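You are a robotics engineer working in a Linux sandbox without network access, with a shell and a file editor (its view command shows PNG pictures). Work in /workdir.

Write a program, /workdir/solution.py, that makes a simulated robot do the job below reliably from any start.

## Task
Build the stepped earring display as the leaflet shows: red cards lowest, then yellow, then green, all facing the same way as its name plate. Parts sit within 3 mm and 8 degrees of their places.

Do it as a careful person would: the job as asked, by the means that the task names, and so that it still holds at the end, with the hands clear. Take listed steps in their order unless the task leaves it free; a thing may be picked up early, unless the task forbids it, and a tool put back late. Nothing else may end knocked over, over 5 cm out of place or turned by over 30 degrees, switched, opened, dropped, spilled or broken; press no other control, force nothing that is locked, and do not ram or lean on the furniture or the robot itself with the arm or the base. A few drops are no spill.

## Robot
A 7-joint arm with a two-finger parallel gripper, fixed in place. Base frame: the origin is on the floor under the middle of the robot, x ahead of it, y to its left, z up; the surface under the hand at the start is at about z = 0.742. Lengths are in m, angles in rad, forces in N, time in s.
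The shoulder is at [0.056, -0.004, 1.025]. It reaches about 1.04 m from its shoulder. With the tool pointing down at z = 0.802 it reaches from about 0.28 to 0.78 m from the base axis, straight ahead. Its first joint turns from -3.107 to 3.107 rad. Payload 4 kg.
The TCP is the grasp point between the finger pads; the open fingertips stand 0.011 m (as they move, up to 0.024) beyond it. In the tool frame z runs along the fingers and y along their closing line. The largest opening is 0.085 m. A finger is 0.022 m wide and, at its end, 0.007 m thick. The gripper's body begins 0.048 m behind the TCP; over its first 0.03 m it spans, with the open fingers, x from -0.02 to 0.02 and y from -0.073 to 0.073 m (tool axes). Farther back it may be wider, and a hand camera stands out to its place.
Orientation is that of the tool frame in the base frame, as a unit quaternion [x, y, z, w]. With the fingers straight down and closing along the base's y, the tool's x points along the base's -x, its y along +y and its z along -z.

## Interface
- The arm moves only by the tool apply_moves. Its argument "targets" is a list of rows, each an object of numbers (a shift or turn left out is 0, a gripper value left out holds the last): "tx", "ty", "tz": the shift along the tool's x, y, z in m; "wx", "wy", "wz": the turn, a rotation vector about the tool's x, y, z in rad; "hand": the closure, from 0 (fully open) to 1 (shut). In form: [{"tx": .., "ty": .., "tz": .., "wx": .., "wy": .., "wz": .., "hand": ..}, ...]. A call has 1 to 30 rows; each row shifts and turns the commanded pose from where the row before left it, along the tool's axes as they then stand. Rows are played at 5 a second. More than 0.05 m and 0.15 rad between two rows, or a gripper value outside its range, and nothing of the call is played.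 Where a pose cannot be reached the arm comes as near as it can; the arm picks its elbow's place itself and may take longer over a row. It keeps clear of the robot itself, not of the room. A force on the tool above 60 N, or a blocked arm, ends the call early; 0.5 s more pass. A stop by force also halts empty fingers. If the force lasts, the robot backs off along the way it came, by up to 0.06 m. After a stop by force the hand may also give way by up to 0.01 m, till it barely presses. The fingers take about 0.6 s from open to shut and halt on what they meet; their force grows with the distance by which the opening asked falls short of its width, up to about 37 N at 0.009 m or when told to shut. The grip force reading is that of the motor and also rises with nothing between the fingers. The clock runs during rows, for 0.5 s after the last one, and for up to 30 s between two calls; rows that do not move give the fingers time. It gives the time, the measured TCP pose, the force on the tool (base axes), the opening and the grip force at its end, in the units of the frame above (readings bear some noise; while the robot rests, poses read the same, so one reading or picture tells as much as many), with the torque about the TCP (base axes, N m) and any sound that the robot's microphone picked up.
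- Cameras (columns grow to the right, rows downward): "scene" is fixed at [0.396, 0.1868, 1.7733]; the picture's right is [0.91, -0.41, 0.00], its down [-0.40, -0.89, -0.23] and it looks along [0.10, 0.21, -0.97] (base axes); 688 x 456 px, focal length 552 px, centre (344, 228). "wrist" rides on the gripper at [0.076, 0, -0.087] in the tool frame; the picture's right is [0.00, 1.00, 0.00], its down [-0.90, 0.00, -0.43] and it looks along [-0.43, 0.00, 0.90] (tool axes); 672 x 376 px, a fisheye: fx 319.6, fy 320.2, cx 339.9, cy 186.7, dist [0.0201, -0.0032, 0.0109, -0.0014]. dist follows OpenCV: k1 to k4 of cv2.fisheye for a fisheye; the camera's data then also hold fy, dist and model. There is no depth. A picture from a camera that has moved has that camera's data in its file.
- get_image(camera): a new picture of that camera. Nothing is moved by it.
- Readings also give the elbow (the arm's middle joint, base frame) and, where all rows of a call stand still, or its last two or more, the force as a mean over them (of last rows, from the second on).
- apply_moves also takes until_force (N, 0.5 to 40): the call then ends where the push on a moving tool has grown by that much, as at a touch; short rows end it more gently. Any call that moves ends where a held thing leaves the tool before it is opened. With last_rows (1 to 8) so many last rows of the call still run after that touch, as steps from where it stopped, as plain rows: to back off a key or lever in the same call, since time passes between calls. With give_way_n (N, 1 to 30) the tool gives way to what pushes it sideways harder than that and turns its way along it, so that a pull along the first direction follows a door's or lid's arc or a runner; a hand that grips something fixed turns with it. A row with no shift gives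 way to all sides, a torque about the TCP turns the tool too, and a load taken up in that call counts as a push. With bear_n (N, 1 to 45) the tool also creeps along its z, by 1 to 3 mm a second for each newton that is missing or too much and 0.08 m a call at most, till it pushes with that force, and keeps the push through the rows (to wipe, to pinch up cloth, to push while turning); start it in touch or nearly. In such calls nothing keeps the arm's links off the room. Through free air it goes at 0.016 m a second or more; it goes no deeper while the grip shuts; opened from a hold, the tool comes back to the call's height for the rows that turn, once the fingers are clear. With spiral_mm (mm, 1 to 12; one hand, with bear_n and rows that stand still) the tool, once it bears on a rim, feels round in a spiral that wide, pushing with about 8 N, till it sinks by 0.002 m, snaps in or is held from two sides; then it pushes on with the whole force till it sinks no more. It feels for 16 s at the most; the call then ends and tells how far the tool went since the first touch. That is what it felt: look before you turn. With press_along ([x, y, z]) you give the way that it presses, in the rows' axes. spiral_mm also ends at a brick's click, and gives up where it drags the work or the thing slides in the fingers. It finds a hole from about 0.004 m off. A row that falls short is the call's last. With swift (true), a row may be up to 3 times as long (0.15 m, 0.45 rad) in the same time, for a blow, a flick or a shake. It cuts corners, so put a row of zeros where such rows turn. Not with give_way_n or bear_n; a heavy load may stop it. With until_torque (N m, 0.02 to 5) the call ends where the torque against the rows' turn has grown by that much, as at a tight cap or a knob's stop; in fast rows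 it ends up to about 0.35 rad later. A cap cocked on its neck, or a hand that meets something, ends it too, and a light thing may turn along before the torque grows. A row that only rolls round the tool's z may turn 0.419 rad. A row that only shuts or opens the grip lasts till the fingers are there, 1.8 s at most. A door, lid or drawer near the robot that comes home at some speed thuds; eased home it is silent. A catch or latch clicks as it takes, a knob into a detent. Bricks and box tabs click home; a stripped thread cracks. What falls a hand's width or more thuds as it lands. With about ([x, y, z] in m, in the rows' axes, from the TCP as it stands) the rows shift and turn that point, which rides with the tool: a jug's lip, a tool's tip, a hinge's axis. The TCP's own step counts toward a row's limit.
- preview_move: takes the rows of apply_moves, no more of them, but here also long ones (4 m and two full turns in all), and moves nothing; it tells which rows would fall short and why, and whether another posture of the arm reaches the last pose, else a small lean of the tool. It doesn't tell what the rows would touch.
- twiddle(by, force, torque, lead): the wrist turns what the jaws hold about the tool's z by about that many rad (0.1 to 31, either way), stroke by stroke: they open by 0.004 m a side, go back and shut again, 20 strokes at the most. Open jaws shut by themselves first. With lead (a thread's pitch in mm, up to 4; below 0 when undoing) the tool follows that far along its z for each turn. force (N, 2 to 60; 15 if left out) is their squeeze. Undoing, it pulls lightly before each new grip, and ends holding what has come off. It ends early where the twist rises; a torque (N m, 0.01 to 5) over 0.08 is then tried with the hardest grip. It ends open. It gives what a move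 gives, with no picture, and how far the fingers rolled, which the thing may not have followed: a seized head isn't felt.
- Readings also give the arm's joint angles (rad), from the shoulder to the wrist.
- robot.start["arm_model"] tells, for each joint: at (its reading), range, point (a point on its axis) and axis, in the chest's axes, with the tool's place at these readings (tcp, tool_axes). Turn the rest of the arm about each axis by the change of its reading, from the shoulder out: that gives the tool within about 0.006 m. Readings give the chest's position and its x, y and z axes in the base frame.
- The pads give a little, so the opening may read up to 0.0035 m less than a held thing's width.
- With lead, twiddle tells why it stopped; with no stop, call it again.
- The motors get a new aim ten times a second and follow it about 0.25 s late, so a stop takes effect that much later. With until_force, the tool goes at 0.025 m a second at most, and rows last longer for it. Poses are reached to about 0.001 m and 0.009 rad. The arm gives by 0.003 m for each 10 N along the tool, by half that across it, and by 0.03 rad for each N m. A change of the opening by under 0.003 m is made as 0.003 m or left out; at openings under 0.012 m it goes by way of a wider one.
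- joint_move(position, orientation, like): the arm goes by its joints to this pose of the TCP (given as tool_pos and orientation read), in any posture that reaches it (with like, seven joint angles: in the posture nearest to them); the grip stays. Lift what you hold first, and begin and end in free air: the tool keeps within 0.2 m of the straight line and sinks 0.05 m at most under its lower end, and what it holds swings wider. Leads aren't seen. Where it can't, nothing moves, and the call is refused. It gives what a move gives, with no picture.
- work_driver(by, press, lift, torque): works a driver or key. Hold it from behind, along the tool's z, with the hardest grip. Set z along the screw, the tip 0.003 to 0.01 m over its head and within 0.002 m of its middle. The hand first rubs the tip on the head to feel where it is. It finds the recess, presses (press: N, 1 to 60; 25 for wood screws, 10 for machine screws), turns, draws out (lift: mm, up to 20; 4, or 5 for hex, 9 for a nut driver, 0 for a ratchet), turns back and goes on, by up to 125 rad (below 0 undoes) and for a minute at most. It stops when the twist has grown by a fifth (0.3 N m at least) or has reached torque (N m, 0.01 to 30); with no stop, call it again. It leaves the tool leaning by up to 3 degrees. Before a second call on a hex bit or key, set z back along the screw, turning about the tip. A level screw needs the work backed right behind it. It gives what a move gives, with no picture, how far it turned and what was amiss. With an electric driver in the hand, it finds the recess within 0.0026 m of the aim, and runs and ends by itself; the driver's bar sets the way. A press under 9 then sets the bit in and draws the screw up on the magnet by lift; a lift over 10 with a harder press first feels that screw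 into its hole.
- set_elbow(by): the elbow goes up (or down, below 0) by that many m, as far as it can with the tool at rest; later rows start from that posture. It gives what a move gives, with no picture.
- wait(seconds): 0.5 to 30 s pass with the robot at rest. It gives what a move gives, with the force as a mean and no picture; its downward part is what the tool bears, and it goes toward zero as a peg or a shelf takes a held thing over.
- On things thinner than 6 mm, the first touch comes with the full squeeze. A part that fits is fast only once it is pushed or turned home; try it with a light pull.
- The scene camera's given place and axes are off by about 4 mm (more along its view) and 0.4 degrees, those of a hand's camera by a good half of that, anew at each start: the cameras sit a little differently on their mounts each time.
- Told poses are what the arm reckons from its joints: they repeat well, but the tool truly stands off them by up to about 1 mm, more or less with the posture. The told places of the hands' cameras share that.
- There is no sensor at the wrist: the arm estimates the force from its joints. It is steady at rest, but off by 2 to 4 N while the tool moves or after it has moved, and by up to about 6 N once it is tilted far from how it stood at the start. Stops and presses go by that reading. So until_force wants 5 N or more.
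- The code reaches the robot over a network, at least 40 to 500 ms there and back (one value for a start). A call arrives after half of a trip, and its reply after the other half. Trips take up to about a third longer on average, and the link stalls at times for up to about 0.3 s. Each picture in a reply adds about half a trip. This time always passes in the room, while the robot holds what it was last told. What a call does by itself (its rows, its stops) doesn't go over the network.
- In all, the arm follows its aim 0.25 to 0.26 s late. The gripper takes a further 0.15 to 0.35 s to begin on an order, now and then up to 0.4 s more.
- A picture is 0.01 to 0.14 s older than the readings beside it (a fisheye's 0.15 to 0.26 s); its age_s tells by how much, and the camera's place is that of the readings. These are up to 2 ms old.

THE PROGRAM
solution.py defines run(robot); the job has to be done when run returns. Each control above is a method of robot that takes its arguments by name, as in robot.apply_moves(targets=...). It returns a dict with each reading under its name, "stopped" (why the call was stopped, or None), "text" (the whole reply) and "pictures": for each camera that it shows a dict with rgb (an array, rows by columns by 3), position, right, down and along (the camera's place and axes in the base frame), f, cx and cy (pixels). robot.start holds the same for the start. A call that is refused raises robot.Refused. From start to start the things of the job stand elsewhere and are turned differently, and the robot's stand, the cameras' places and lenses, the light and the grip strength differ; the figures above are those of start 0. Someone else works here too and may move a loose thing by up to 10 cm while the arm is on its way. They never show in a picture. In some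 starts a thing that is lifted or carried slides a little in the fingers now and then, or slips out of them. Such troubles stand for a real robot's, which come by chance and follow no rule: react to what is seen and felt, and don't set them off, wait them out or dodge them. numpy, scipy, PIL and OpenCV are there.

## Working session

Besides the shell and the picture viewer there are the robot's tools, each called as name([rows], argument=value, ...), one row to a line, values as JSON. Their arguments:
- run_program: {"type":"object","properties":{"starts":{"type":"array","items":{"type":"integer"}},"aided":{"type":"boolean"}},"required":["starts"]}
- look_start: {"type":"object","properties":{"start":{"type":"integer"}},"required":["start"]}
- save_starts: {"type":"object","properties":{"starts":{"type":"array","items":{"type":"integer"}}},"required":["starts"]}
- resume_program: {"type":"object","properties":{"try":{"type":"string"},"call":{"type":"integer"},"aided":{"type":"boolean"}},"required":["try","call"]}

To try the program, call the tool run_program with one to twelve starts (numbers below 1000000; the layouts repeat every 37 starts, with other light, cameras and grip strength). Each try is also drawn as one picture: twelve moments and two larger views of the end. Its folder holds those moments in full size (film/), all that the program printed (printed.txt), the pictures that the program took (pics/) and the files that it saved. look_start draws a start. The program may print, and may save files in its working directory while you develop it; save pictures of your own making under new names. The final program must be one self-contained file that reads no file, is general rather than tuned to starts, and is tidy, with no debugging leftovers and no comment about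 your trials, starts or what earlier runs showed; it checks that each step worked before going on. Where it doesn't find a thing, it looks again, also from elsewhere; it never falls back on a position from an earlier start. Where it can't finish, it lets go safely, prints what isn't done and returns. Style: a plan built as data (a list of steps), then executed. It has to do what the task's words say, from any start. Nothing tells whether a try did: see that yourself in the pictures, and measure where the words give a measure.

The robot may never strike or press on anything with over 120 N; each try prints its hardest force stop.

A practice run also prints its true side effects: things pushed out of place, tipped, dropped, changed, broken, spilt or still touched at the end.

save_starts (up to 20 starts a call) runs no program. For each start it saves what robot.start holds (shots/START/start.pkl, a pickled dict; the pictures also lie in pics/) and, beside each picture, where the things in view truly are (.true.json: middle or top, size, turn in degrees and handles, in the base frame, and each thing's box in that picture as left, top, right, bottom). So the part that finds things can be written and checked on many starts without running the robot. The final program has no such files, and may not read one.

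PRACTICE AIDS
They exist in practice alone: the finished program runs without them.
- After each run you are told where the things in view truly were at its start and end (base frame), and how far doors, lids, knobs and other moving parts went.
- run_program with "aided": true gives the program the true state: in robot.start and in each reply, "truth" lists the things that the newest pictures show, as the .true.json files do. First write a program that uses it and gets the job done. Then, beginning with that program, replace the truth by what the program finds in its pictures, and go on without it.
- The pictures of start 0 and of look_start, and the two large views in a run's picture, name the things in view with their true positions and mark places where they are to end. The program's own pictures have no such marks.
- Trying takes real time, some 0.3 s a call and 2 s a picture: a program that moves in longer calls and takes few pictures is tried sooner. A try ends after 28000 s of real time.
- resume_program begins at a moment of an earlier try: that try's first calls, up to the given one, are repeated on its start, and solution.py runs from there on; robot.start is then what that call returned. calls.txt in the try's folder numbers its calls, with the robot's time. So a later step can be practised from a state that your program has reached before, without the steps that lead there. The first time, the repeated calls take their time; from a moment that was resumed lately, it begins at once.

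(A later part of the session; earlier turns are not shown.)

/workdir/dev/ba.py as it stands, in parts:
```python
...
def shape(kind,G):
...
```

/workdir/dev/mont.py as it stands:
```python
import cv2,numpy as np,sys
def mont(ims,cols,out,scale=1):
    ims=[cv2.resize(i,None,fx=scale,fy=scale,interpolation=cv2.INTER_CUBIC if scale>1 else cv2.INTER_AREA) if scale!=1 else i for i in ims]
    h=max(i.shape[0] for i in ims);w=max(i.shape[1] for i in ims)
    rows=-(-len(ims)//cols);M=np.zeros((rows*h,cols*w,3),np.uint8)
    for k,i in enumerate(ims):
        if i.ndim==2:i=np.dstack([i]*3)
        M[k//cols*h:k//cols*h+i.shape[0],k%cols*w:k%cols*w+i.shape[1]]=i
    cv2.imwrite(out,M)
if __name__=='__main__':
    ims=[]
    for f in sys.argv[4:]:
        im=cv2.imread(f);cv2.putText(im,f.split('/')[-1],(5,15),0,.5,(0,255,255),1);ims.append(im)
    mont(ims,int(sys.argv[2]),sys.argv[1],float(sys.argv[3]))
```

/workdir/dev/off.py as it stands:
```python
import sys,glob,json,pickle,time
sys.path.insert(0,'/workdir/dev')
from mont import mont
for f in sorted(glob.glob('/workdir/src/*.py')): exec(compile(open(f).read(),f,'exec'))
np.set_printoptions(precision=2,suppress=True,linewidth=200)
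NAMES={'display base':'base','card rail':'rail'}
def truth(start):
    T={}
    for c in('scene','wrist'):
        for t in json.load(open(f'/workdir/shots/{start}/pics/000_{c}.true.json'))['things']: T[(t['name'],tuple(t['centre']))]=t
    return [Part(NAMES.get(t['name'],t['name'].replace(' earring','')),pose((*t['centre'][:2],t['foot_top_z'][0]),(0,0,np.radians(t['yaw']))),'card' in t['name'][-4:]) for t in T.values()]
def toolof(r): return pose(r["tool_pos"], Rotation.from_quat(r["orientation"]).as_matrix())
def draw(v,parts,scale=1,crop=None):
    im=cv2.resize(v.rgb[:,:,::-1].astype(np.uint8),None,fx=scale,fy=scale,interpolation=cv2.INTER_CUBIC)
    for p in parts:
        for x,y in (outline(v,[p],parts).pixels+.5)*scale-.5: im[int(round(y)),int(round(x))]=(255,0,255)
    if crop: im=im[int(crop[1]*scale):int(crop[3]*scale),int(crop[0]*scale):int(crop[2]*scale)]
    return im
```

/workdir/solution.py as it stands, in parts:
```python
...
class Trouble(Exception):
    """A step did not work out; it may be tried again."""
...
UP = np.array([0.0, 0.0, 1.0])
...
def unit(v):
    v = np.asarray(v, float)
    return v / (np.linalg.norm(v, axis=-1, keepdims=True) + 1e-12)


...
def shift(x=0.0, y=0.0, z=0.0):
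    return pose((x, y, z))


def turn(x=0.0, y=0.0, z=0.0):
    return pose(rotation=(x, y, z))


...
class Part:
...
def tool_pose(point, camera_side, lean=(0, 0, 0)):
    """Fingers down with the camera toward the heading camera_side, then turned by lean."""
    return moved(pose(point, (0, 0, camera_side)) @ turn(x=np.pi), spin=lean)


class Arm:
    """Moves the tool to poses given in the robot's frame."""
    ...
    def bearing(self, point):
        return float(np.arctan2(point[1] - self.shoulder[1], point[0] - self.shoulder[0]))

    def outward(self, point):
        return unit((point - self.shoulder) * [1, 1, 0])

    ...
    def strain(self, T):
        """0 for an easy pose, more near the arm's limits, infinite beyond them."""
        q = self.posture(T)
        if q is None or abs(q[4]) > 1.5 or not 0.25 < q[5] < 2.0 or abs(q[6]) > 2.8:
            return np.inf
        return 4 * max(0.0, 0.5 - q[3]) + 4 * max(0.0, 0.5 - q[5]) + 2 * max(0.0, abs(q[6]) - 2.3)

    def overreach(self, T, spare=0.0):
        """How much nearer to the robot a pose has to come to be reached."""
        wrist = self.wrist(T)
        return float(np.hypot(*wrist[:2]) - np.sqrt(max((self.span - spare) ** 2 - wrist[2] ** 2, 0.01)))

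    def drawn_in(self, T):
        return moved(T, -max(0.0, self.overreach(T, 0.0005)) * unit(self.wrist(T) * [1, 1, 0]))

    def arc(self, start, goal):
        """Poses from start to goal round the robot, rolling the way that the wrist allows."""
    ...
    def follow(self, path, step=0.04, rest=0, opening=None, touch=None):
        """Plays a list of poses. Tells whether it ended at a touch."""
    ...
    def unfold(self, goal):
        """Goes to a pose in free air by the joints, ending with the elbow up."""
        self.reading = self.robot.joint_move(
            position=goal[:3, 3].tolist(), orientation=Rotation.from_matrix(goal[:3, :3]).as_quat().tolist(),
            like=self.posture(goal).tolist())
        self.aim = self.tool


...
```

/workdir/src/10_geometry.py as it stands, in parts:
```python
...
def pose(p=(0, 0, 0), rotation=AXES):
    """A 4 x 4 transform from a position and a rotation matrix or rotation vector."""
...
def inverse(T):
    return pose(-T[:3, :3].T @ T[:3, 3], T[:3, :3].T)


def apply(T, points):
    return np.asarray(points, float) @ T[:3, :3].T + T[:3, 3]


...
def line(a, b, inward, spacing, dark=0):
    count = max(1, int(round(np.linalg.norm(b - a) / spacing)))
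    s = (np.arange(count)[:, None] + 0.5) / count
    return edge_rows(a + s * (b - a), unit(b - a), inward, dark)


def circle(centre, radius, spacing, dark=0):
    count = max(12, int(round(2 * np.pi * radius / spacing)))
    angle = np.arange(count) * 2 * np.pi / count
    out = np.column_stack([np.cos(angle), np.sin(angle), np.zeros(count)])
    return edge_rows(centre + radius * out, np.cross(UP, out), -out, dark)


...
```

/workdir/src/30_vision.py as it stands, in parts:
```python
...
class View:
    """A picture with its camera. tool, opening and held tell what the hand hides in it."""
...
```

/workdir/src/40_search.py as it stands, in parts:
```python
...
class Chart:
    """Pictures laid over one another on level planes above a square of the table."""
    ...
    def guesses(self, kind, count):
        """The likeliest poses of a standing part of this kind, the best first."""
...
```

View /workdir/pics/m1.png

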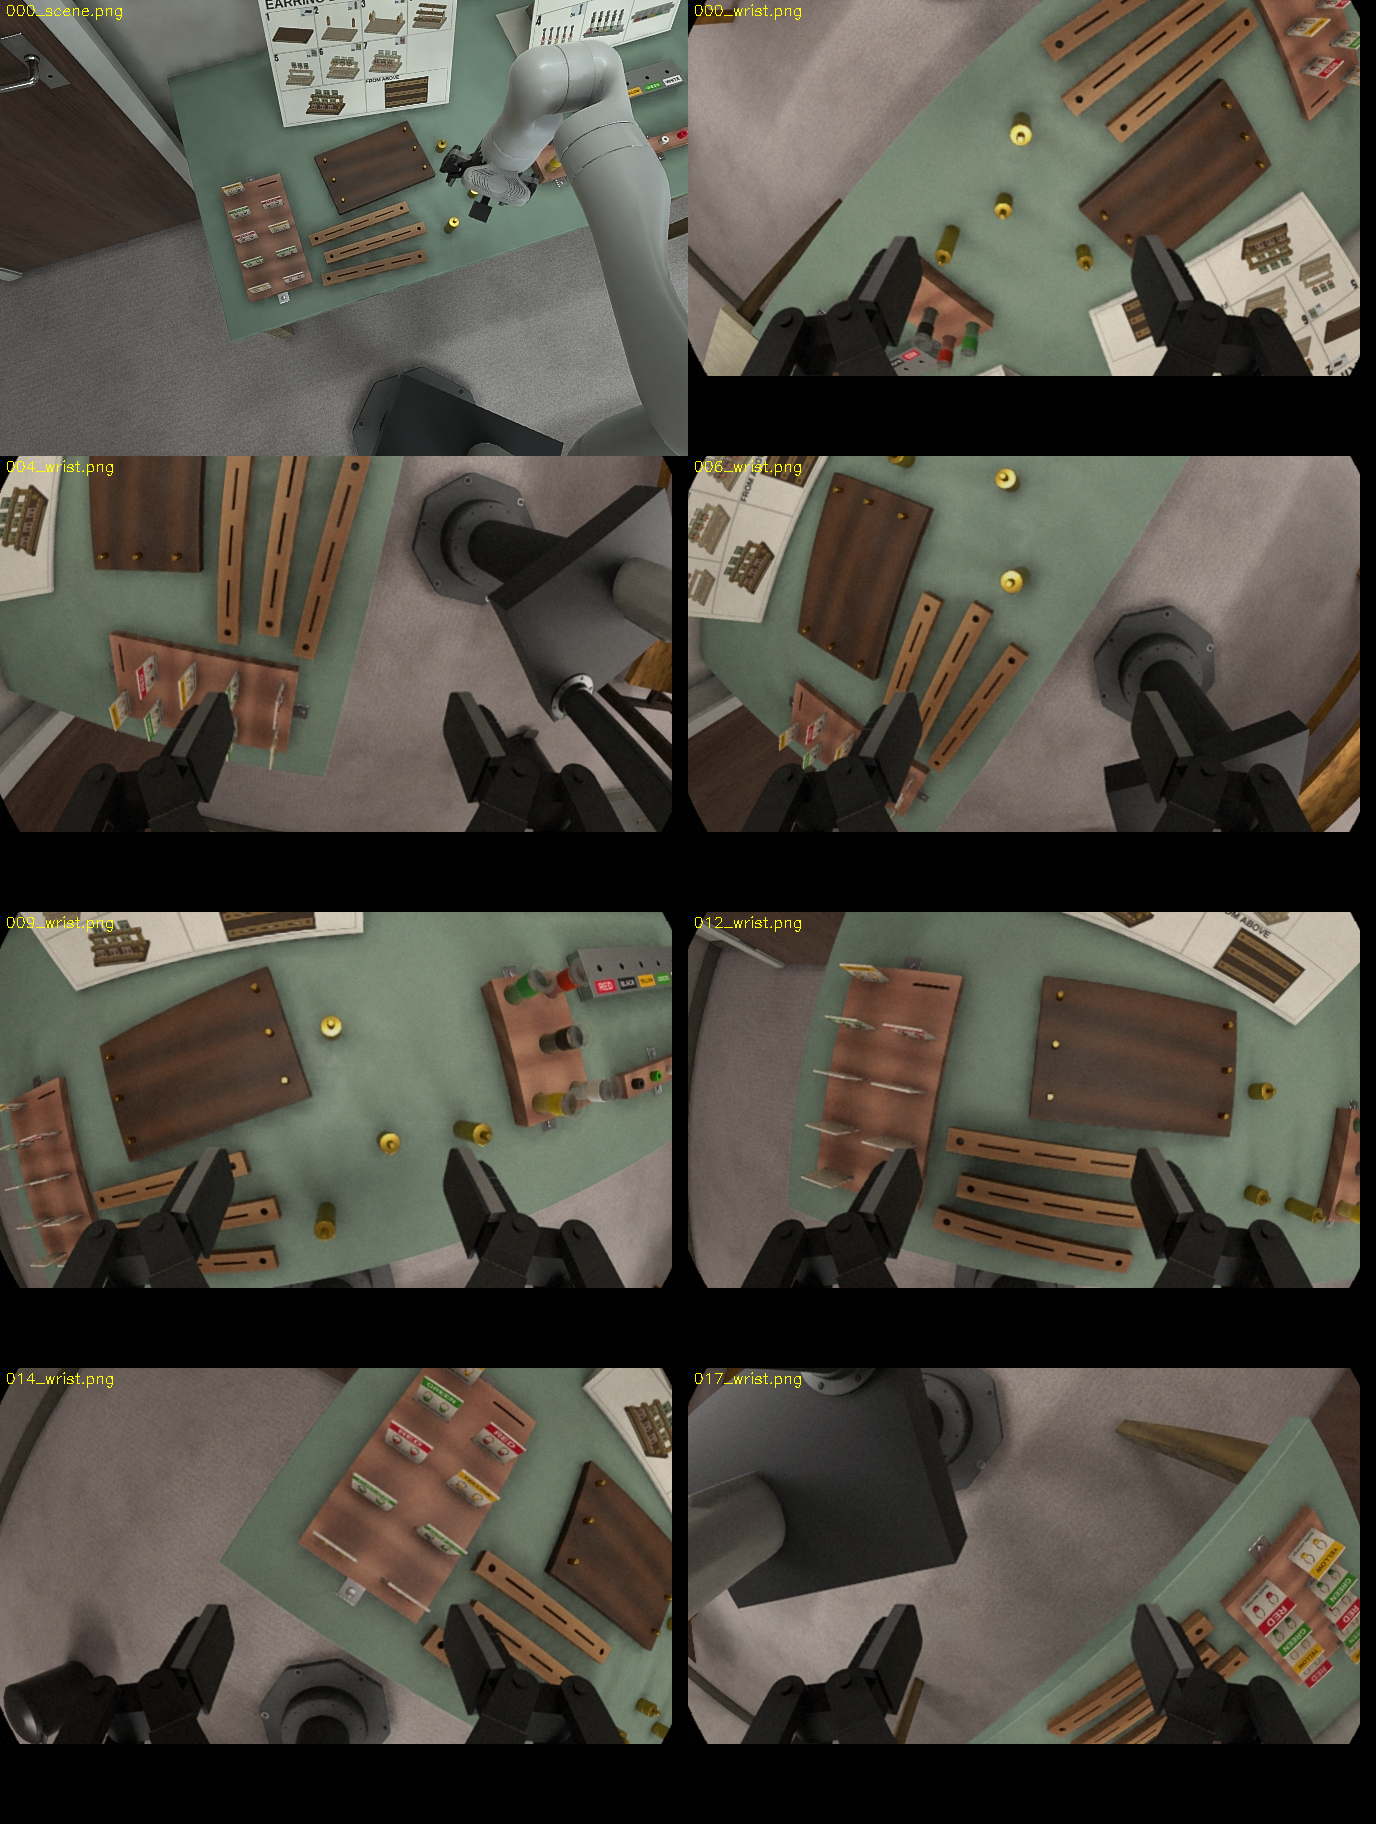

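```bash
cd /workdir && cat > dev/t1.py <<'EOF'
exec(open('/workdir/dev/off.py').read())
for st in (1,2,9,11,12,14,16):
    start,log=pickle.load(open(f'runs/006_start{st}/log.pkl','rb'))
    T=truth(st);base=[p for p in T if p.kind=='base'][0]
    views=[View(p,np.eye(4),toolof(r),r['opening']) for t,p,r in log if t=='survey']
    s=start['pictures']['scene'];z0=.742
    aim=s['position']+s['along']*(z0-s['position'][2])/s['along'][2]
    t0=time.time()
    ch=Chart(views,aim,.4)
    print('start',st,'table',base.pose[2,3])
    for kind,n in (('base',3),('rail',8),('short post',6),('tall post',6),('red card',5),('yellow card',6),('green card',5)):
        G=ch.guesses(kind,n);out=[]
        for g,sc in zip(G,ch.debug):
            near=min(T,key=lambda p:np.linalg.norm(p.pose[:2,3]-g[:2,3]))
            d=np.linalg.norm(near.pose[:2,3]-g[:2,3])
            out.append(f"{sc:.2f}:{near.kind[:4] if d<.03 else '--'}{d*1000:.0f}")
        print('  ',kind,out)
    print(time.time()-t0)
EOF
python dev/t1.py
```

```text
start 1 table 0.733
   base ['0.37:base3', '0.21:--55', '0.18:--54']
   rail ['0.42:rail6', '0.38:rail14', '0.35:--98', '0.33:--59', '0.32:rail9', '0.32:--155', '0.32:--59', '0.32:--95']
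   short post ['0.60:tall3', '0.59:shor1', '0.56:shor3', '0.52:tall2', '0.38:--486', '0.38:--297']
   tall post ['0.56:tall4', '0.48:tall2', '0.40:shor2', '0.39:shor7', '0.34:--429', '0.33:--136']
   red card ['0.48:--170', '0.31:red 14', '0.25:--284', '0.24:--283', '0.24:--285']
   yellow card ['0.87:--439', '0.86:--455', '0.86:--429', '0.86:--430', '0.83:--446', '0.64:--119']
   green card ['0.48:--117', '0.25:gree18', '0.21:--53', '0.19:--220', '0.19:--133']
5.5784056186676025
start 2 table 0.745
   base ['0.58:base2', '0.30:--70', '0.27:--41']
   rail ['0.77:rail1', '0.76:rail1', '0.76:rail1', '0.62:--61', '0.57:--61', '0.57:--62', '0.55:--61', '0.55:--63']
   short post ['0.82:shor7', '0.75:shor4', '0.74:tall3', '0.72:tall4', '0.45:--74', '0.42:--106']
   tall post ['0.72:tall3', '0.68:tall4', '0.48:shor7', '0.46:--87', '0.45:shor5', '0.41:--68']
   red card ['0.68:--386', '0.56:--412', '0.53:--422', '0.52:--404', '0.52:--404']
   yellow card ['0.56:--59', '0.51:--41', '0.49:yell5', '0.49:yell1', '0.47:yell4', '0.47:tall14']
   green card ['0.29:gree4', '0.25:--58', '0.19:--154', '0.19:--155', '0.19:--40']
5.4496400356292725
start 9 table 0.747
   base ['0.40:base2', '0.22:--64', '0.22:--65']
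   rail ['0.68:rail2', '0.64:rail1', '0.62:rail1', '0.50:--62', '0.46:--62', '0.46:--61', '0.45:--57', '0.45:--59']
   short post ['0.61:--146', '0.61:shor3', '0.54:shor1', '0.52:tall0', '0.47:tall8', '0.43:rail17']
   tall post ['0.53:tall2', '0.49:tall4', '0.44:--121', '0.33:--40', '0.33:--410', '0.33:rail13']
   red card ['0.31:red 2', '0.29:red 5', '0.25:red 3', '0.20:red 23', '0.19:--306']
   yellow card ['0.70:--111', '0.68:--434', '0.53:--54', '0.48:--345', '0.48:--356', '0.47:--40']
   green card ['0.55:--118', '0.22:gree5', '0.22:gree27', '0.21:gree1', '0.19:--168']
5.186136960983276
start 11 table 0.743
   base ['0.71:base3', '0.34:--57', '0.32:--52']
   rail ['0.69:rail2', '0.68:rail0', '0.66:rail1', '0.52:--60', '0.52:--63', '0.50:--63', '0.48:--62', '0.47:--61']
   short post ['0.68:tall3', '0.66:shor4', '0.65:tall2', '0.61:shor4', '0.28:--104', '0.25:--40']
   tall post ['0.72:tall3', '0.70:tall1', '0.49:shor5', '0.41:shor5', '0.38:--104', '0.38:--82']
   red card ['0.46:red 1', '0.43:red 3', '0.37:red 2', '0.20:--47', '0.19:--92']
   yellow card ['0.70:yell4', '0.69:--87', '0.67:--43', '0.51:yell2', '0.46:--45', '0.45:tall8']
   green card ['0.25:gree1', '0.24:gree1', '0.22:gree28', '0.20:--32', '0.19:--92']
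5.165404558181763
start 12 table 0.745
   base ['0.58:base3', '0.26:--54', '0.25:--56']
   rail ['0.66:rail2', '0.60:rail6', '0.54:rail2', '0.50:--64', '0.49:--60', '0.49:--58', '0.47:--61', '0.44:--66']
   short post ['0.63:--158', '0.58:shor4', '0.57:shor3', '0.45:tall2', '0.27:--40', '0.27:yell24']
   tall post ['0.47:tall2', '0.40:--144', '0.39:tall2', '0.35:shor4', '0.34:shor11', '0.22:red 28']
   red card ['0.37:red 3', '0.27:red 6', '0.27:red 2', '0.20:red 29', '0.20:red 18']
   yellow card ['0.63:--124', '0.59:--81', '0.53:--51', '0.45:--54', '0.44:tall15', '0.42:--61']
   green card ['0.25:gree3', '0.24:--93', '0.22:gree2', '0.21:--60', '0.19:--147']
5.100119352340698
start 14 table 0.741
   base ['0.53:base2', '0.28:--59', '0.25:--81']
   rail ['0.81:rail0', '0.78:rail1', '0.71:rail0', '0.59:--63', '0.59:--63', '0.59:--60', '0.55:--60', '0.51:--59']
   short post ['0.85:shor3', '0.66:tall5', '0.64:tall2', '0.62:shor1', '0.58:--99', '0.58:--68']
   tall post ['0.67:tall2', '0.65:tall5', '0.57:shor4', '0.50:rail23', '0.48:--69', '0.45:--70']
   red card ['0.21:--268', '0.21:--255', '0.21:--281', '0.20:red 2', '0.20:--297']
   yellow card ['0.66:--107', '0.65:--114', '0.62:--56', '0.60:--180', '0.58:--35', '0.56:--113']
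   green card ['0.56:--143', '0.23:gree9', '0.21:gree6', '0.19:--59', '0.19:--202']
5.09211802482605
start 16 table 0.743
   base ['0.70:base2', '0.37:--58', '0.37:--53']
   rail ['0.82:rail1', '0.79:rail1', '0.74:rail0', '0.64:--62', '0.59:--60', '0.57:--63', '0.57:--62', '0.55:--61']
   short post ['0.76:tall4', '0.75:tall4', '0.73:shor4', '0.71:shor4', '0.29:--107', '0.22:tall29']
   tall post ['0.78:tall2', '0.77:tall4', '0.41:shor4', '0.41:shor5', '0.32:--115', '0.17:--61']
   red card ['0.39:--223', '0.30:red 4', '0.28:red 5', '0.25:red 23', '0.21:red 4']
   yellow card ['0.61:--60', '0.59:yell4', '0.50:--96', '0.49:yell3', '0.48:tall14', '0.47:tall25']
   green card ['0.73:--212', '0.20:gree6', '0.20:--56', '0.19:--69', '0.19:--71']
5.2511045932769775
```

```bash
cd /workdir && cat > dev/t2.py <<'EOF'
exec(open('/workdir/dev/off.py').read())
im=np.zeros((900,1400,3),np.uint8)
sh=np.array([.06,0,0])
for st in range(37):
    T=truth(st);b=[p for p in T if p.kind=='base']
    if not b: print(st,'nobase');continue
    b=b[0];d=b.pose[:3,3]-sh;a=np.arctan2(d[1],d[0])
    F=inverse(pose(b.pose[:3,3],(0,0,a-np.pi/2)))
    for p in T:
        col={'base':(90,90,200),'rail':(100,150,200),'short post':(0,255,255),'tall post':(0,180,255),'red card':(0,0,255),'yellow card':(0,220,220),'green card':(0,255,0)}.get(p.kind)
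        L={'base':.125,'rail':.12,'card':.022,'post':.004}[p.shape.family]
        q=apply(F@p.pose,[[-L,0,0],[L,0,0]])
        px=[(int(700+x*1000),int(250-y*1000)) for x,y,_ in q]
        cv2.line(im,*px,col,1 if L>.01 else 5)
    s=apply(F,sh);cv2.circle(im,(int(700+s[0]*1000),int(250-s[1]*1000)),4,(255,255,255))
for k in range(0,1400,100): cv2.line(im,(k,0),(k,900),(50,50,50))
for k in range(50,900,100): cv2.line(im,(0,k),(1400,k),(50,50,50))
cv2.imwrite('pics/m1.png',cv2.resize(im,None,fx=.7,fy=.7,interpolation=cv2.INTER_AREA))
EOF
python dev/t2.py
```

```text
(no output)
```

View /workdir/pics/m1.png

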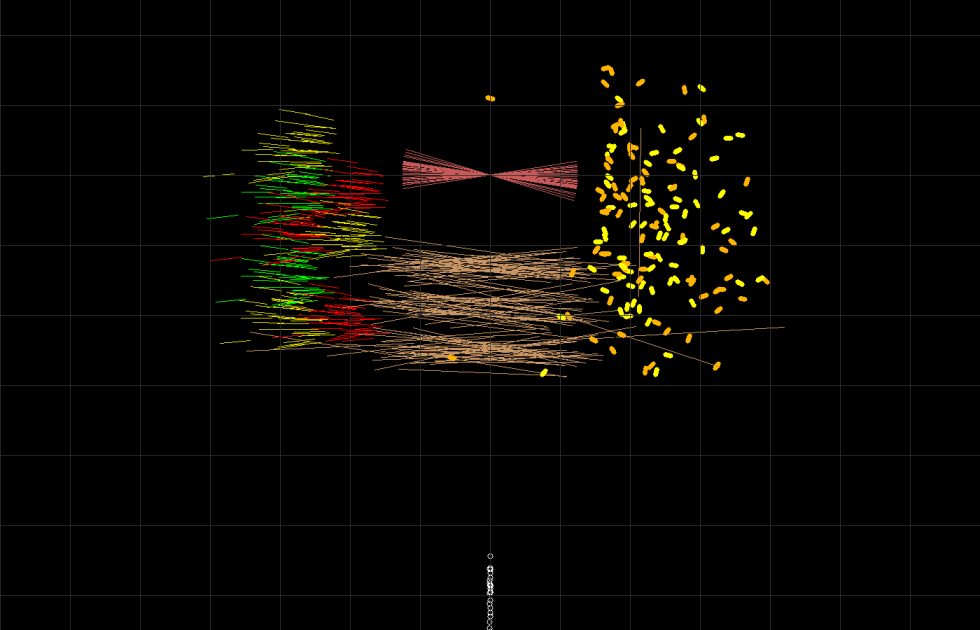

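```bash
cd /workdir && cat > src/60_bench.py <<'EOF'
# ---------------------------------------------------------------- looking round

TABLE = 0.742             # about; the true height is measured

# Camera place, point looked at and roll of the hand. Places are counted from the base on the
# table: to the right, away from the robot and up.
OVERVIEW = (((0.18, -0.32, 0.28), (0.25, -0.08, 0), -2.4), ((0.25, -0.08, 0.36), (0.27, -0.06, 0), -1.2),
            ((0.12, -0.10, 0.33), (0.02, -0.08, 0), -1.6), ((0.00, 0.00, 0.36), (0.00, -0.08, 0), 0.0),
            ((-0.12, -0.10, 0.33), (-0.02, -0.08, 0), 1.6), ((-0.25, -0.14, 0.34), (-0.27, -0.08, 0), 1.2),
            ((-0.20, -0.36, 0.28), (-0.27, -0.08, 0), 2.4), ((-0.04, -0.32, 0.27), (-0.08, -0.06, 0), 2.5))


class Bench:
    """What stands on the table, and the looking that keeps this up to date."""

    def __init__(self, robot):
        self.robot, self.arm = robot, Arm(robot)
        self.mount = np.eye(4)
        self.camera = inverse(self.arm.tool) @ View(robot.start["pictures"]["wrist"], self.mount).told
        self.table = TABLE
        self.built, self.loose = [], []     # the display so far, its base first; the other parts
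        self.held = None                    # the part in the fingers, in the tool's frame

    def snap(self):
        picture = self.robot.get_image(camera="wrist")["pictures"]["wrist"]
        held = self.held and Part(self.held.kind, self.arm.tool @ self.held.pose)
        return View(picture, self.mount, self.arm.tool, self.arm.opening, held)

    def frame_at(self, point):
        """Axes on the table under a point: x to the robot's right, y away from it."""
        return pose((*point[:2], self.table), (0, 0, self.arm.bearing(point) - np.pi / 2))

    def viewpoint(self, eye, target, roll):
        """A tool pose in reach that shows target, clear of the fingers, from about eye."""
        for ease in np.linspace(0, 1, 11):
            sight = unit(target - eye)
            lean = unit(np.cross(-UP, sight)) * np.arccos(-sight[2])
            T = tool_pose(eye, self.arm.bearing(eye) + roll * (1 - ease / 2), lean)
            T = T @ turn(y=0.25) @ shift(*-self.camera[:3, 3])
            if self.arm.strain(T) < 1:
                return T
            eye = eye + self.arm.outward(eye) * (-0.03 if self.arm.overreach(T, 0.2) > 0 else 0.02)
        raise Trouble("a place cannot be looked at")

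    def look(self, frame, sights):
        """Pictures from high above the table, one for each row of eye, target and roll."""
        views = []
        for eye, target, roll in sights:
            goal = self.viewpoint(apply(frame, eye), apply(frame, target), roll)
            self.arm.follow([self.arm.drawn_in(T) for T in self.arm.arc(self.arm.aim, goal)], rest=2)
            views.append(self.snap())
        return views
EOF
cat > dev/trace.py <<'EOF'

import pickle as _pickle, sys as _sys, time as _time, traceback as _tb
_LOG=[]
np.set_printoptions(precision=2,suppress=True,linewidth=200)
def _dump(parts): return [(p.kind,p.pose.copy(),p.slotted) for p in parts]
_snap=Bench.snap
def _snap2(self):
    v=_snap(self)
    tag='/'.join(f.name for f in _tb.extract_stack()[-5:-1] if f.name[0] not in '<_')
    v.index=len(_LOG)
    _LOG.append(dict(tag=tag,tool=v.tool,opening=v.opening,mount=self.mount.copy(),held=self.held and (self.held.kind,self.held.pose.copy()),built=_dump(self.built),loose=_dump(self.loose),t=self.arm.reading['t'],eye=v.told[:3,3].copy(),table=self.table))
    return v
Bench.snap=_snap2
_run=run
def run(robot):
    t0=_time.process_time()
    try: _run(robot)
    finally:
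        _pickle.dump(_LOG,open('log.pkl','wb'))
        print('cpu %.0f pics %d'%(_time.process_time()-t0,len(_LOG)))
EOF
cat > dev/collect.py <<'EOF'
def run(robot):
    B=Bench(robot)
    s=robot.start['pictures']['scene']
    aim=s['position']+s['along']*(TABLE-s['position'][2])/s['along'][2]
    F=B.frame_at(B.arm.shoulder+.55*B.arm.outward(aim))
    first=(((-.1,-.1,.38),(-.12,0,0),.8),((0,-.05,.38),(0,0,0),0),((.1,-.1,.38),(.12,0,0),-.8))
    B.arm.unfold(B.viewpoint(apply(F,first[0][0]),apply(F,first[0][1]),first[0][2]))
    views=B.look(F,first)
    g=Chart(views,F[:3,3],.4).guesses('base',1)[0]
    B.look(B.frame_at(g[:3,3]),OVERVIEW)
EOF
cat >> dev/off.py <<'EOF'
import os
def undump(L): return [Part(*x) for x in L]
def load(run):
    """views of a traced run"""
    d=glob.glob(f'/workdir/runs/{run}')[-1];log=pickle.load(open(d+'/log.pkl','rb'))
    files=sorted(glob.glob(d+'/pics/*_wrist.json'),key=lambda f:int(os.path.basename(f).split('_')[0]))[1:]
    def get(i,mount=None):
        e=log[i];j=json.load(open(files[i]));j=j.get('camera',j) if isinstance(j.get('camera'),dict) else j
        j['rgb']=cv2.imread(files[i][:-4]+'png')[:,:,::-1]
        v=View(j,e['mount'] if mount is None else mount,e['tool'],e['opening'],e['held'] and Part(e['held'][0],e['tool']@e['held'][1]))
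        assert np.linalg.norm(v.told[:3,3]-e['eye'])<3e-4
        v.index=i
        return v
    return log,get
EOF
cat src/*.py dev/collect.py dev/trace.py > solution.py; cat runs/006_start11/pics/004_wrist.json | tr -d ' \n'
```

```text
{"position":[0.3967,0.3096,1.0999],"right":[-0.6148,-0.7888,0.0028],"down":[-0.7097,0.5546,0.4343],"along":[-0.3441,0.2651,-0.9008],"f":319.6,"cx":339.9,"cy":186.7,"fy":320.2,"dist":[0.0201,-0.0032,0.0109,-0.0014],"model":"fisheye","age_s":0.225}
```

run_program(starts=[1,4,9,11,12,14,15,20], aided=true)

```text
start 1: the program ran to its end; ended at 40 s after 23 calls; force stops 0; side effects: none; picture: runs/007_start1/film.png
truly, at the start (base frame, m): display base middle [0.507, 0.419, 0.748], turned -52.0 degrees; short post middle [0.529, 0.182, 0.755], turned 140.0 degrees; short post middle [0.464, 0.053, 0.755], turned -155.0 degrees; tall post middle [0.609, 0.069, 0.77], turned -12.0 degrees; tall post middle [0.674, 0.101, 0.77], turned 92.0 degrees; card rail middle [0.176, 0.416, 0.741], turned -56.0 degrees; card rail middle [0.373, 0.216, 0.741], turned -45.0 degrees; card rail middle [0.41, 0.29, 0.741], turned -56.0 degrees; red earring card middle [0.288, 0.568, 0.768], turned -55.0 degrees; red earring card middle [0.233, 0.437, 0.768], turned -55.0 degrees; red earring card middle [0.381, 0.54, 0.768], turned -55.0 degrees; yellow earring card middle [0.19, 0.5, 0.768], turned -55.0 degrees; yellow earring card middle [0.332, 0.506, 0.768], turned -55.0 degrees; yellow earring card middle [0.387, 0.637, 0.768], turned -55.0 degrees; green earring card middle [0.239, 0.534, 0.768], turned -55.0 degrees; green earring card middle [0.337, 0.603, 0.768], turned -55.0 degrees
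truly, at the end (base frame, m): display base middle [0.507, 0.419, 0.748], turned -52.0 degrees; short post middle [0.529, 0.182, 0.755], turned 140.0 degrees; short post middle [0.464, 0.053, 0.755], turned -155.0 degrees; tall post middle [0.609, 0.069, 0.77], turned -12.0 degrees; tall post middle [0.674, 0.101, 0.77], turned 92.0 degrees; card rail middle [0.176, 0.416, 0.741], turned -56.0 degrees; card rail middle [0.373, 0.216, 0.741], turned -45.0 degrees; card rail middle [0.41, 0.29, 0.741], turned -56.0 degrees; red earring card middle [0.288, 0.568, 0.768], turned -55.0 degrees; red earring card middle [0.233, 0.437, 0.768], turned -55.0 degrees; red earring card middle [0.381, 0.54, 0.768], turned -55.0 degrees; yellow earring card middle [0.19, 0.5, 0.768], turned -55.0 degrees; yellow earring card middle [0.332, 0.506, 0.768], turned -55.0 degrees; yellow earring card middle [0.387, 0.637, 0.768], turned -55.0 degrees; green earring card middle [0.239, 0.534, 0.768], turned -55.0 degrees; green earring card middle [0.337, 0.603, 0.768], turned -55.0 degrees
cpu 2 pics 11

start 4: the program ran to its end; ended at 42 s after 23 calls; force stops 0; side effects: none; picture: runs/007_start4/film.png
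truly, at the start (base frame, m): display base middle [0.394, 0.479, 0.748], turned -40.0 degrees; short post middle [0.527, 0.163, 0.755], turned -93.0 degrees; short post middle [0.56, 0.322, 0.755], turned -71.0 degrees; tall post middle [0.48, 0.263, 0.77], turned -15.0 degrees; tall post middle [0.457, 0.569, 0.77], turned -51.0 degrees; card rail middle [0.234, 0.293, 0.741], turned -34.0 degrees; card rail middle [0.26, 0.354, 0.741], turned -43.0 degrees; card rail middle [0.297, 0.393, 0.741], turned -39.0 degrees; red earring card middle [0.13, 0.587, 0.768], turned -40.0 degrees; red earring card middle [0.112, 0.446, 0.768], turned -40.0 degrees; red earring card middle [0.226, 0.585, 0.768], turned -40.0 degrees; yellow earring card middle [0.053, 0.495, 0.768], turned -40.0 degrees; yellow earring card middle [0.188, 0.539, 0.768], turned -40.0 degrees; yellow earring card middle [0.206, 0.68, 0.768], turned -40.0 degrees; green earring card middle [0.091, 0.541, 0.768], turned -40.0 degrees; green earring card middle [0.168, 0.634, 0.768], turned -40.0 degrees
truly, at the end (base frame, m): display base middle [0.394, 0.479, 0.748], turned -40.0 degrees; short post middle [0.527, 0.163, 0.755], turned -93.0 degrees; short post middle [0.56, 0.322, 0.755], turned -71.0 degrees; tall post middle [0.48, 0.263, 0.77], turned -15.0 degrees; tall post middle [0.457, 0.569, 0.77], turned -51.0 degrees; card rail middle [0.234, 0.293, 0.741], turned -34.0 degrees; card rail middle [0.26, 0.354, 0.741], turned -43.0 degrees; card rail middle [0.297, 0.393, 0.741], turned -39.0 degrees; red earring card middle [0.13, 0.587, 0.768], turned -40.0 degrees; red earring card middle [0.112, 0.446, 0.768], turned -40.0 degrees; red earring card middle [0.226, 0.585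, 0.768], turned -40.0 degrees; yellow earring card middle [0.053, 0.495, 0.768], turned -40.0 degrees; yellow earring card middle [0.188, 0.539, 0.768], turned -40.0 degrees; yellow earring card middle [0.206, 0.68, 0.768], turned -40.0 degrees; green earring card middle [0.091, 0.541, 0.768], turned -40.0 degrees; green earring card middle [0.168, 0.634, 0.768], turned -40.0 degrees
cpu 2 pics 11

start 9: the program ran to its end; ended at 38 s after 23 calls; force stops 0; side effects: none; picture: runs/007_start9/film.png
truly, at the start (base frame, m): display base middle [0.536, 0.357, 0.762], turned -60.0 degrees; short post middle [0.698, 0.007, 0.769], turned -165.0 degrees; short post middle [0.658, 0.119, 0.769], turned 127.0 degrees; tall post middle [0.63, 0.083, 0.784], turned -144.0 degrees; tall post middle [0.66, 0.178, 0.784], turned 47.0 degrees; card rail middle [0.3, 0.239, 0.755], turned -51.0 degrees; card rail middle [0.393, 0.209, 0.755], turned 124.0 degrees; card rail middle [0.465, 0.219, 0.755], turned -48.0 degrees; red earring card middle [0.302, 0.488, 0.782], turned -52.0 degrees; red earring card middle [0.254, 0.354, 0.782], turned -52.0 degrees; red earring card middle [0.396, 0.466, 0.782], turned -52.0 degrees; yellow earring card middle [0.207, 0.414, 0.782], turned -52.0 degrees; yellow earring card middle [0.349, 0.429, 0.782], turned -52.0 degrees; yellow earring card middle [0.396, 0.563, 0.782], turned -52.0 degrees; green earring card middle [0.254, 0.451, 0.782], turned -52.0 degrees; green earring card middle [0.349, 0.525, 0.782], turned -52.0 degrees
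truly, at the end (base frame, m): display base middle [0.536, 0.357, 0.762], turned -60.0 degrees; short post middle [0.698, 0.007, 0.769], turned -165.0 degrees; short post middle [0.658, 0.119, 0.769], turned 127.0 degrees; tall post middle [0.63, 0.083, 0.784], turned -144.0 degrees; tall post middle [0.66, 0.178, 0.784], turned 47.0 degrees; card rail middle [0.3, 0.239, 0.755], turned -51.0 degrees; card rail middle [0.393, 0.209, 0.755], turned 124.0 degrees; card rail middle [0.465, 0.219, 0.755], turned -48.0 degrees; red earring card middle [0.302, 0.488, 0.782], turned -52.0 degrees; red earring card middle [0.254, 0.354, 0.782], turned -52.0 degrees; red earring card middle [0.396, 0.466, 0.782], turned -52.0 degrees; yellow earring card middle [0.207, 0.414, 0.782], turned -52.0 degrees; yellow earring card middle [0.349, 0.429, 0.782], turned -52.0 degrees; yellow earring card middle [0.396, 0.563, 0.782], turned -52.0 degrees; green earring card middle [0.254, 0.451, 0.782], turned -52.0 degrees; green earring card middle [0.349, 0.525, 0.782], turned -52.0 degrees
cpu 2 pics 11

start 11: the program ran to its end; ended at 47 s after 23 calls; force stops 0; side effects: none; picture: runs/007_start11/film.png
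truly, at the start (base frame, m): display base middle [0.581, 0.45, 0.758], turned 136.0 degrees; short post middle [0.607, 0.21, 0.765], turned 118.0 degrees; short post middle [0.69, 0.319, 0.765], turned 97.0 degrees; tall post middle [0.657, 0.134, 0.78], turned -132.0 degrees; tall post middle [0.502, 0.233, 0.78], turned -108.0 degrees; card rail middle [0.35, 0.359, 0.751], turned -53.0 degrees; card rail middle [0.405, 0.378, 0.751], turned -49.0 degrees; card rail middle [0.433, 0.429, 0.751], turned -47.0 degrees; red earring card middle [0.299, 0.647, 0.778], turned -49.0 degrees; red earring card middle [0.258, 0.511, 0.778], turned -49.0 degrees; red earring card middle [0.394, 0.628, 0.778], turned -49.0 degrees; yellow earring card middle [0.208, 0.569, 0.778], turned -49.0 degrees; yellow earring card middle [0.349, 0.589, 0.778], turned -49.0 degrees; yellow earring card middle [0.391, 0.725, 0.778], turned -49.0 degrees; green earring card middle [0.254, 0.608, 0.778], turned -49.0 degrees; green earring card middle [0.345, 0.686, 0.778], turned -49.0 degrees
truly, at the end (base frame, m): display base middle [0.581, 0.45, 0.758], turned 136.0 degrees; short post middle [0.607, 0.21, 0.765], turned 118.0 degrees; short post middle [0.69, 0.319, 0.765], turned 97.0 degrees; tall post middle [0.502, 0.233, 0.78], turned -108.0 degrees; card rail middle [0.35, 0.359, 0.751], turned -53.0 degrees; card rail middle [0.405, 0.378, 0.751], turned -49.0 degrees; card rail middle [0.433, 0.429, 0.751], turned -47.0 degrees; red earring card middle [0.299, 0.647, 0.778], turned -49.0 degrees; red earring card middle [0.258, 0.511, 0.778], turned -49.0 degrees; red earring card middle [0.394, 0.628, 0.778], turned -49.0 degrees; yellow earring card middle [0.208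, 0.569, 0.778], turned -49.0 degrees; yellow earring card middle [0.349, 0.589, 0.778], turned -49.0 degrees; yellow earring card middle [0.391, 0.725, 0.778], turned -49.0 degrees; green earring card middle [0.254, 0.608, 0.778], turned -49.0 degrees; green earring card middle [0.345, 0.686, 0.778], turned -49.0 degrees; green earring card middle [0.303, 0.55, 0.778], turned -49.0 degrees
cpu 2 pics 11

start 12: the program ran to its end; ended at 47 s after 23 calls; force stops 0; side effects: none; picture: runs/007_start12/film.png
truly, at the start (base frame, m): display base middle [0.494, 0.4, 0.76], turned -45.0 degrees; short post middle [0.668, 0.302, 0.767], turned 166.0 degrees; short post middle [0.702, 0.089, 0.767], turned -179.0 degrees; tall post middle [0.524, 0.201, 0.782], turned 141.0 degrees; tall post middle [0.647, 0.239, 0.782], turned -91.0 degrees; card rail middle [0.334, 0.197, 0.753], turned -52.0 degrees; card rail middle [0.377, 0.29, 0.753], turned -55.0 degrees; card rail middle [0.533, 0.027, 0.753], turned 136.0 degrees; red earring card middle [0.241, 0.521, 0.78], turned -46.0 degrees; red earring card middle [0.207, 0.383, 0.78], turned -46.0 degrees; red earring card middle [0.337, 0.507, 0.78], turned -46.0 degrees; yellow earring card middle [0.155, 0.438, 0.78], turned -46.0 degrees; yellow earring card middle [0.294, 0.466, 0.78], turned -46.0 degrees; yellow earring card middle [0.328, 0.604, 0.78], turned -46.0 degrees; green earring card middle [0.198, 0.479, 0.78], turned -46.0 degrees; green earring card middle [0.285, 0.562, 0.78], turned -46.0 degrees
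truly, at the end (base frame, m): display base middle [0.494, 0.4, 0.76], turned -45.0 degrees; short post middle [0.668, 0.302, 0.767], turned 166.0 degrees; short post middle [0.702, 0.089, 0.767], turned -179.0 degrees; tall post middle [0.524, 0.201, 0.782], turned 141.0 degrees; tall post middle [0.647, 0.239, 0.782], turned -91.0 degrees; card rail middle [0.334, 0.197, 0.753], turned -52.0 degrees; card rail middle [0.377, 0.29, 0.753], turned -55.0 degrees; card rail middle [0.533, 0.027, 0.753], turned 136.0 degrees; red earring card middle [0.241, 0.521, 0.78], turned -46.0 degrees; red earring card middle [0.207, 0.383, 0.78], turned -46.0 degrees; red earring card middle [0.337, 0.507, 0.78], turned -46.0 degrees; yellow earring card middle [0.155, 0.438, 0.78], turned -46.0 degrees; yellow earring card middle [0.294, 0.466, 0.78], turned -46.0 degrees; yellow earring card middle [0.328, 0.604, 0.78], turned -46.0 degrees; green earring card middle [0.198, 0.479, 0.78], turned -46.0 degrees; green earring card middle [0.285, 0.562, 0.78], turned -46.0 degrees
cpu 2 pics 11

start 14: the program ran to its end; ended at 47 s after 23 calls; force stops 0; side effects: none; picture: runs/007_start14/film.png
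truly, at the start (base frame, m): display base middle [0.422, 0.438, 0.756], turned -37.0 degrees; short post middle [0.734, 0.341, 0.763], turned 98.0 degrees; short post middle [0.463, 0.132, 0.763], turned -165.0 degrees; tall post middle [0.559, 0.341, 0.778], turned -100.0 degrees; tall post middle [0.578, 0.242, 0.778], turned 100.0 degrees; card rail middle [0.261, 0.249, 0.749], turned -34.0 degrees; card rail middle [0.363, 0.262, 0.749], turned 151.0 degrees; card rail middle [0.335, 0.35, 0.749], turned -33.0 degrees; red earring card middle [0.126, 0.53, 0.776], turned -33.0 degrees; red earring card middle [0.125, 0.388, 0.776], turned -33.0 degrees; red earring card middle [0.222, 0.54, 0.776], turned -33.0 degrees; yellow earring card middle [0.061, 0.429, 0.776], turned -33.0 degrees; yellow earring card middle [0.19, 0.489, 0.776], turned -33.0 degrees; yellow earring card middle [0.191, 0.631, 0.776], turned -33.0 degrees; green earring card middle [0.094, 0.48, 0.776], turned -33.0 degrees; green earring card middle [0.158, 0.581, 0.776], turned -33.0 degrees
truly, at the end (base frame, m): display base middle [0.422, 0.438, 0.756], turned -37.0 degrees; short post middle [0.734, 0.341, 0.763], turned 98.0 degrees; short post middle [0.463, 0.132, 0.763], turned -165.0 degrees; tall post middle [0.559, 0.341, 0.778], turned -100.0 degrees; tall post middle [0.578, 0.242, 0.778], turned 100.0 degrees; card rail middle [0.261, 0.249, 0.749], turned -34.0 degrees; card rail middle [0.363, 0.262, 0.749], turned 151.0 degrees; card rail middle [0.335, 0.35, 0.749], turned -33.0 degrees; red earring card middle [0.126, 0.53, 0.776], turned -33.0 degrees; red earring card middle [0.125, 0.388, 0.776], turned -33.0 degrees; red earring card middle [0.222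, 0.54, 0.776], turned -33.0 degrees; yellow earring card middle [0.061, 0.429, 0.776], turned -33.0 degrees; yellow earring card middle [0.19, 0.489, 0.776], turned -33.0 degrees; yellow earring card middle [0.191, 0.631, 0.776], turned -33.0 degrees; green earring card middle [0.094, 0.48, 0.776], turned -33.0 degrees; green earring card middle [0.158, 0.581, 0.776], turned -33.0 degrees
cpu 2 pics 11

start 15: the program ran to its end; ended at 41 s after 23 calls; force stops 0; side effects: none; picture: runs/007_start15/film.png
truly, at the start (base frame, m): display base middle [0.445, 0.443, 0.751], turned -41.0 degrees; short post middle [0.542, 0.209, 0.758], turned -40.0 degrees; short post middle [0.591, 0.19, 0.758], turned 2.0 degrees; tall post middle [0.562, 0.112, 0.773], turned -18.0 degrees; tall post middle [0.457, 0.195, 0.773], turned 30.0 degrees; card rail middle [0.28, 0.258, 0.744], turned -49.0 degrees; card rail middle [0.317, 0.296, 0.744], turned -51.0 degrees; card rail middle [0.377, 0.329, 0.744], turned -47.0 degrees; red earring card middle [0.198, 0.562, 0.771], turned -47.0 degrees; red earring card middle [0.161, 0.424, 0.771], turned -47.0 degrees; red earring card middle [0.293, 0.547, 0.771], turned -47.0 degrees; yellow earring card middle [0.11, 0.48, 0.771], turned -47.0 degrees; yellow earring card middle [0.249, 0.506, 0.771], turned -47.0 degrees; yellow earring card middle [0.286, 0.643, 0.771], turned -47.0 degrees; green earring card middle [0.154, 0.521, 0.771], turned -47.0 degrees; green earring card middle [0.242, 0.602, 0.771], turned -47.0 degrees
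truly, at the end (base frame, m): display base middle [0.445, 0.443, 0.751], turned -41.0 degrees; short post middle [0.542, 0.209, 0.758], turned -40.0 degrees; short post middle [0.591, 0.19, 0.758], turned 2.0 degrees; tall post middle [0.562, 0.112, 0.773], turned -18.0 degrees; tall post middle [0.457, 0.195, 0.773], turned 30.0 degrees; card rail middle [0.28, 0.258, 0.744], turned -49.0 degrees; card rail middle [0.317, 0.296, 0.744], turned -51.0 degrees; card rail middle [0.377, 0.329, 0.744], turned -47.0 degrees; red earring card middle [0.198, 0.562, 0.771], turned -47.0 degrees; red earring card middle [0.161, 0.424, 0.771], turned -47.0 degrees; red earring card middle [0.293, 0.547, 0.771], turned -47.0 degrees; yellow earring card middle [0.11, 0.48, 0.771], turned -47.0 degrees; yellow earring card middle [0.249, 0.506, 0.771], turned -47.0 degrees; yellow earring card middle [0.286, 0.643, 0.771], turned -47.0 degrees; green earring card middle [0.154, 0.521, 0.771], turned -47.0 degrees; green earring card middle [0.242, 0.602, 0.771], turned -47.0 degrees
cpu 2 pics 11

start 20: the program ran to its end; ended at 42 s after 23 calls; force stops 0; side effects: none; picture: runs/007_start20/film.png
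truly, at the start (base frame, m): display base middle [0.467, 0.413, 0.753], turned 130.0 degrees; short post middle [0.544, 0.124, 0.76], turned -155.0 degrees; short post middle [0.601, 0.223, 0.76], turned -32.0 degrees; tall post middle [0.55, 0.26, 0.775], turned 159.0 degrees; tall post middle [0.429, 0.058, 0.775], turned -140.0 degrees; card rail middle [0.261, 0.219, 0.746], turned -47.0 degrees; card rail middle [0.317, 0.255, 0.746], turned -52.0 degrees; card rail middle [0.342, 0.345, 0.746], turned 136.0 degrees; red earring card middle [0.208, 0.55, 0.773], turned -51.0 degrees; red earring card middle [0.161, 0.415, 0.773], turned -51.0 degrees; red earring card middle [0.302, 0.528, 0.773], turned -51.0 degrees; yellow earring card middle [0.114, 0.475, 0.773], turned -51.0 degrees; yellow earring card middle [0.255, 0.49, 0.773], turned -51.0 degrees; yellow earring card middle [0.302, 0.624, 0.773], turned -51.0 degrees; green earring card middle [0.161, 0.512, 0.773], turned -51.0 degrees; green earring card middle [0.255, 0.587, 0.773], turned -51.0 degrees
truly, at the end (base frame, m): display base middle [0.467, 0.413, 0.753], turned 130.0 degrees; short post middle [0.544, 0.124, 0.76], turned -155.0 degrees; short post middle [0.601, 0.223, 0.76], turned -32.0 degrees; tall post middle [0.55, 0.26, 0.775], turned 159.0 degrees; tall post middle [0.429, 0.058, 0.775], turned -140.0 degrees; card rail middle [0.261, 0.219, 0.746], turned -47.0 degrees; card rail middle [0.317, 0.255, 0.746], turned -52.0 degrees; card rail middle [0.342, 0.345, 0.746], turned 136.0 degrees; red earring card middle [0.208, 0.55, 0.773], turned -51.0 degrees; red earring card middle [0.161, 0.415, 0.773], turned -51.0 degrees; red earring card middle [0.302,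 0.528, 0.773], turned -51.0 degrees; yellow earring card middle [0.114, 0.475, 0.773], turned -51.0 degrees; yellow earring card middle [0.255, 0.49, 0.773], turned -51.0 degrees; yellow earring card middle [0.302, 0.624, 0.773], turned -51.0 degrees; green earring card middle [0.161, 0.512, 0.773], turned -51.0 degrees; green earring card middle [0.255, 0.587, 0.773], turned -51.0 degrees
cpu 2 pics 11
```

```bash
cd /workdir && python dev/mont.py pics/m1.png 3 .7 $(ls runs/007_start4/pics/*wrist.png | tail -11)
```

```text
(no output)
```

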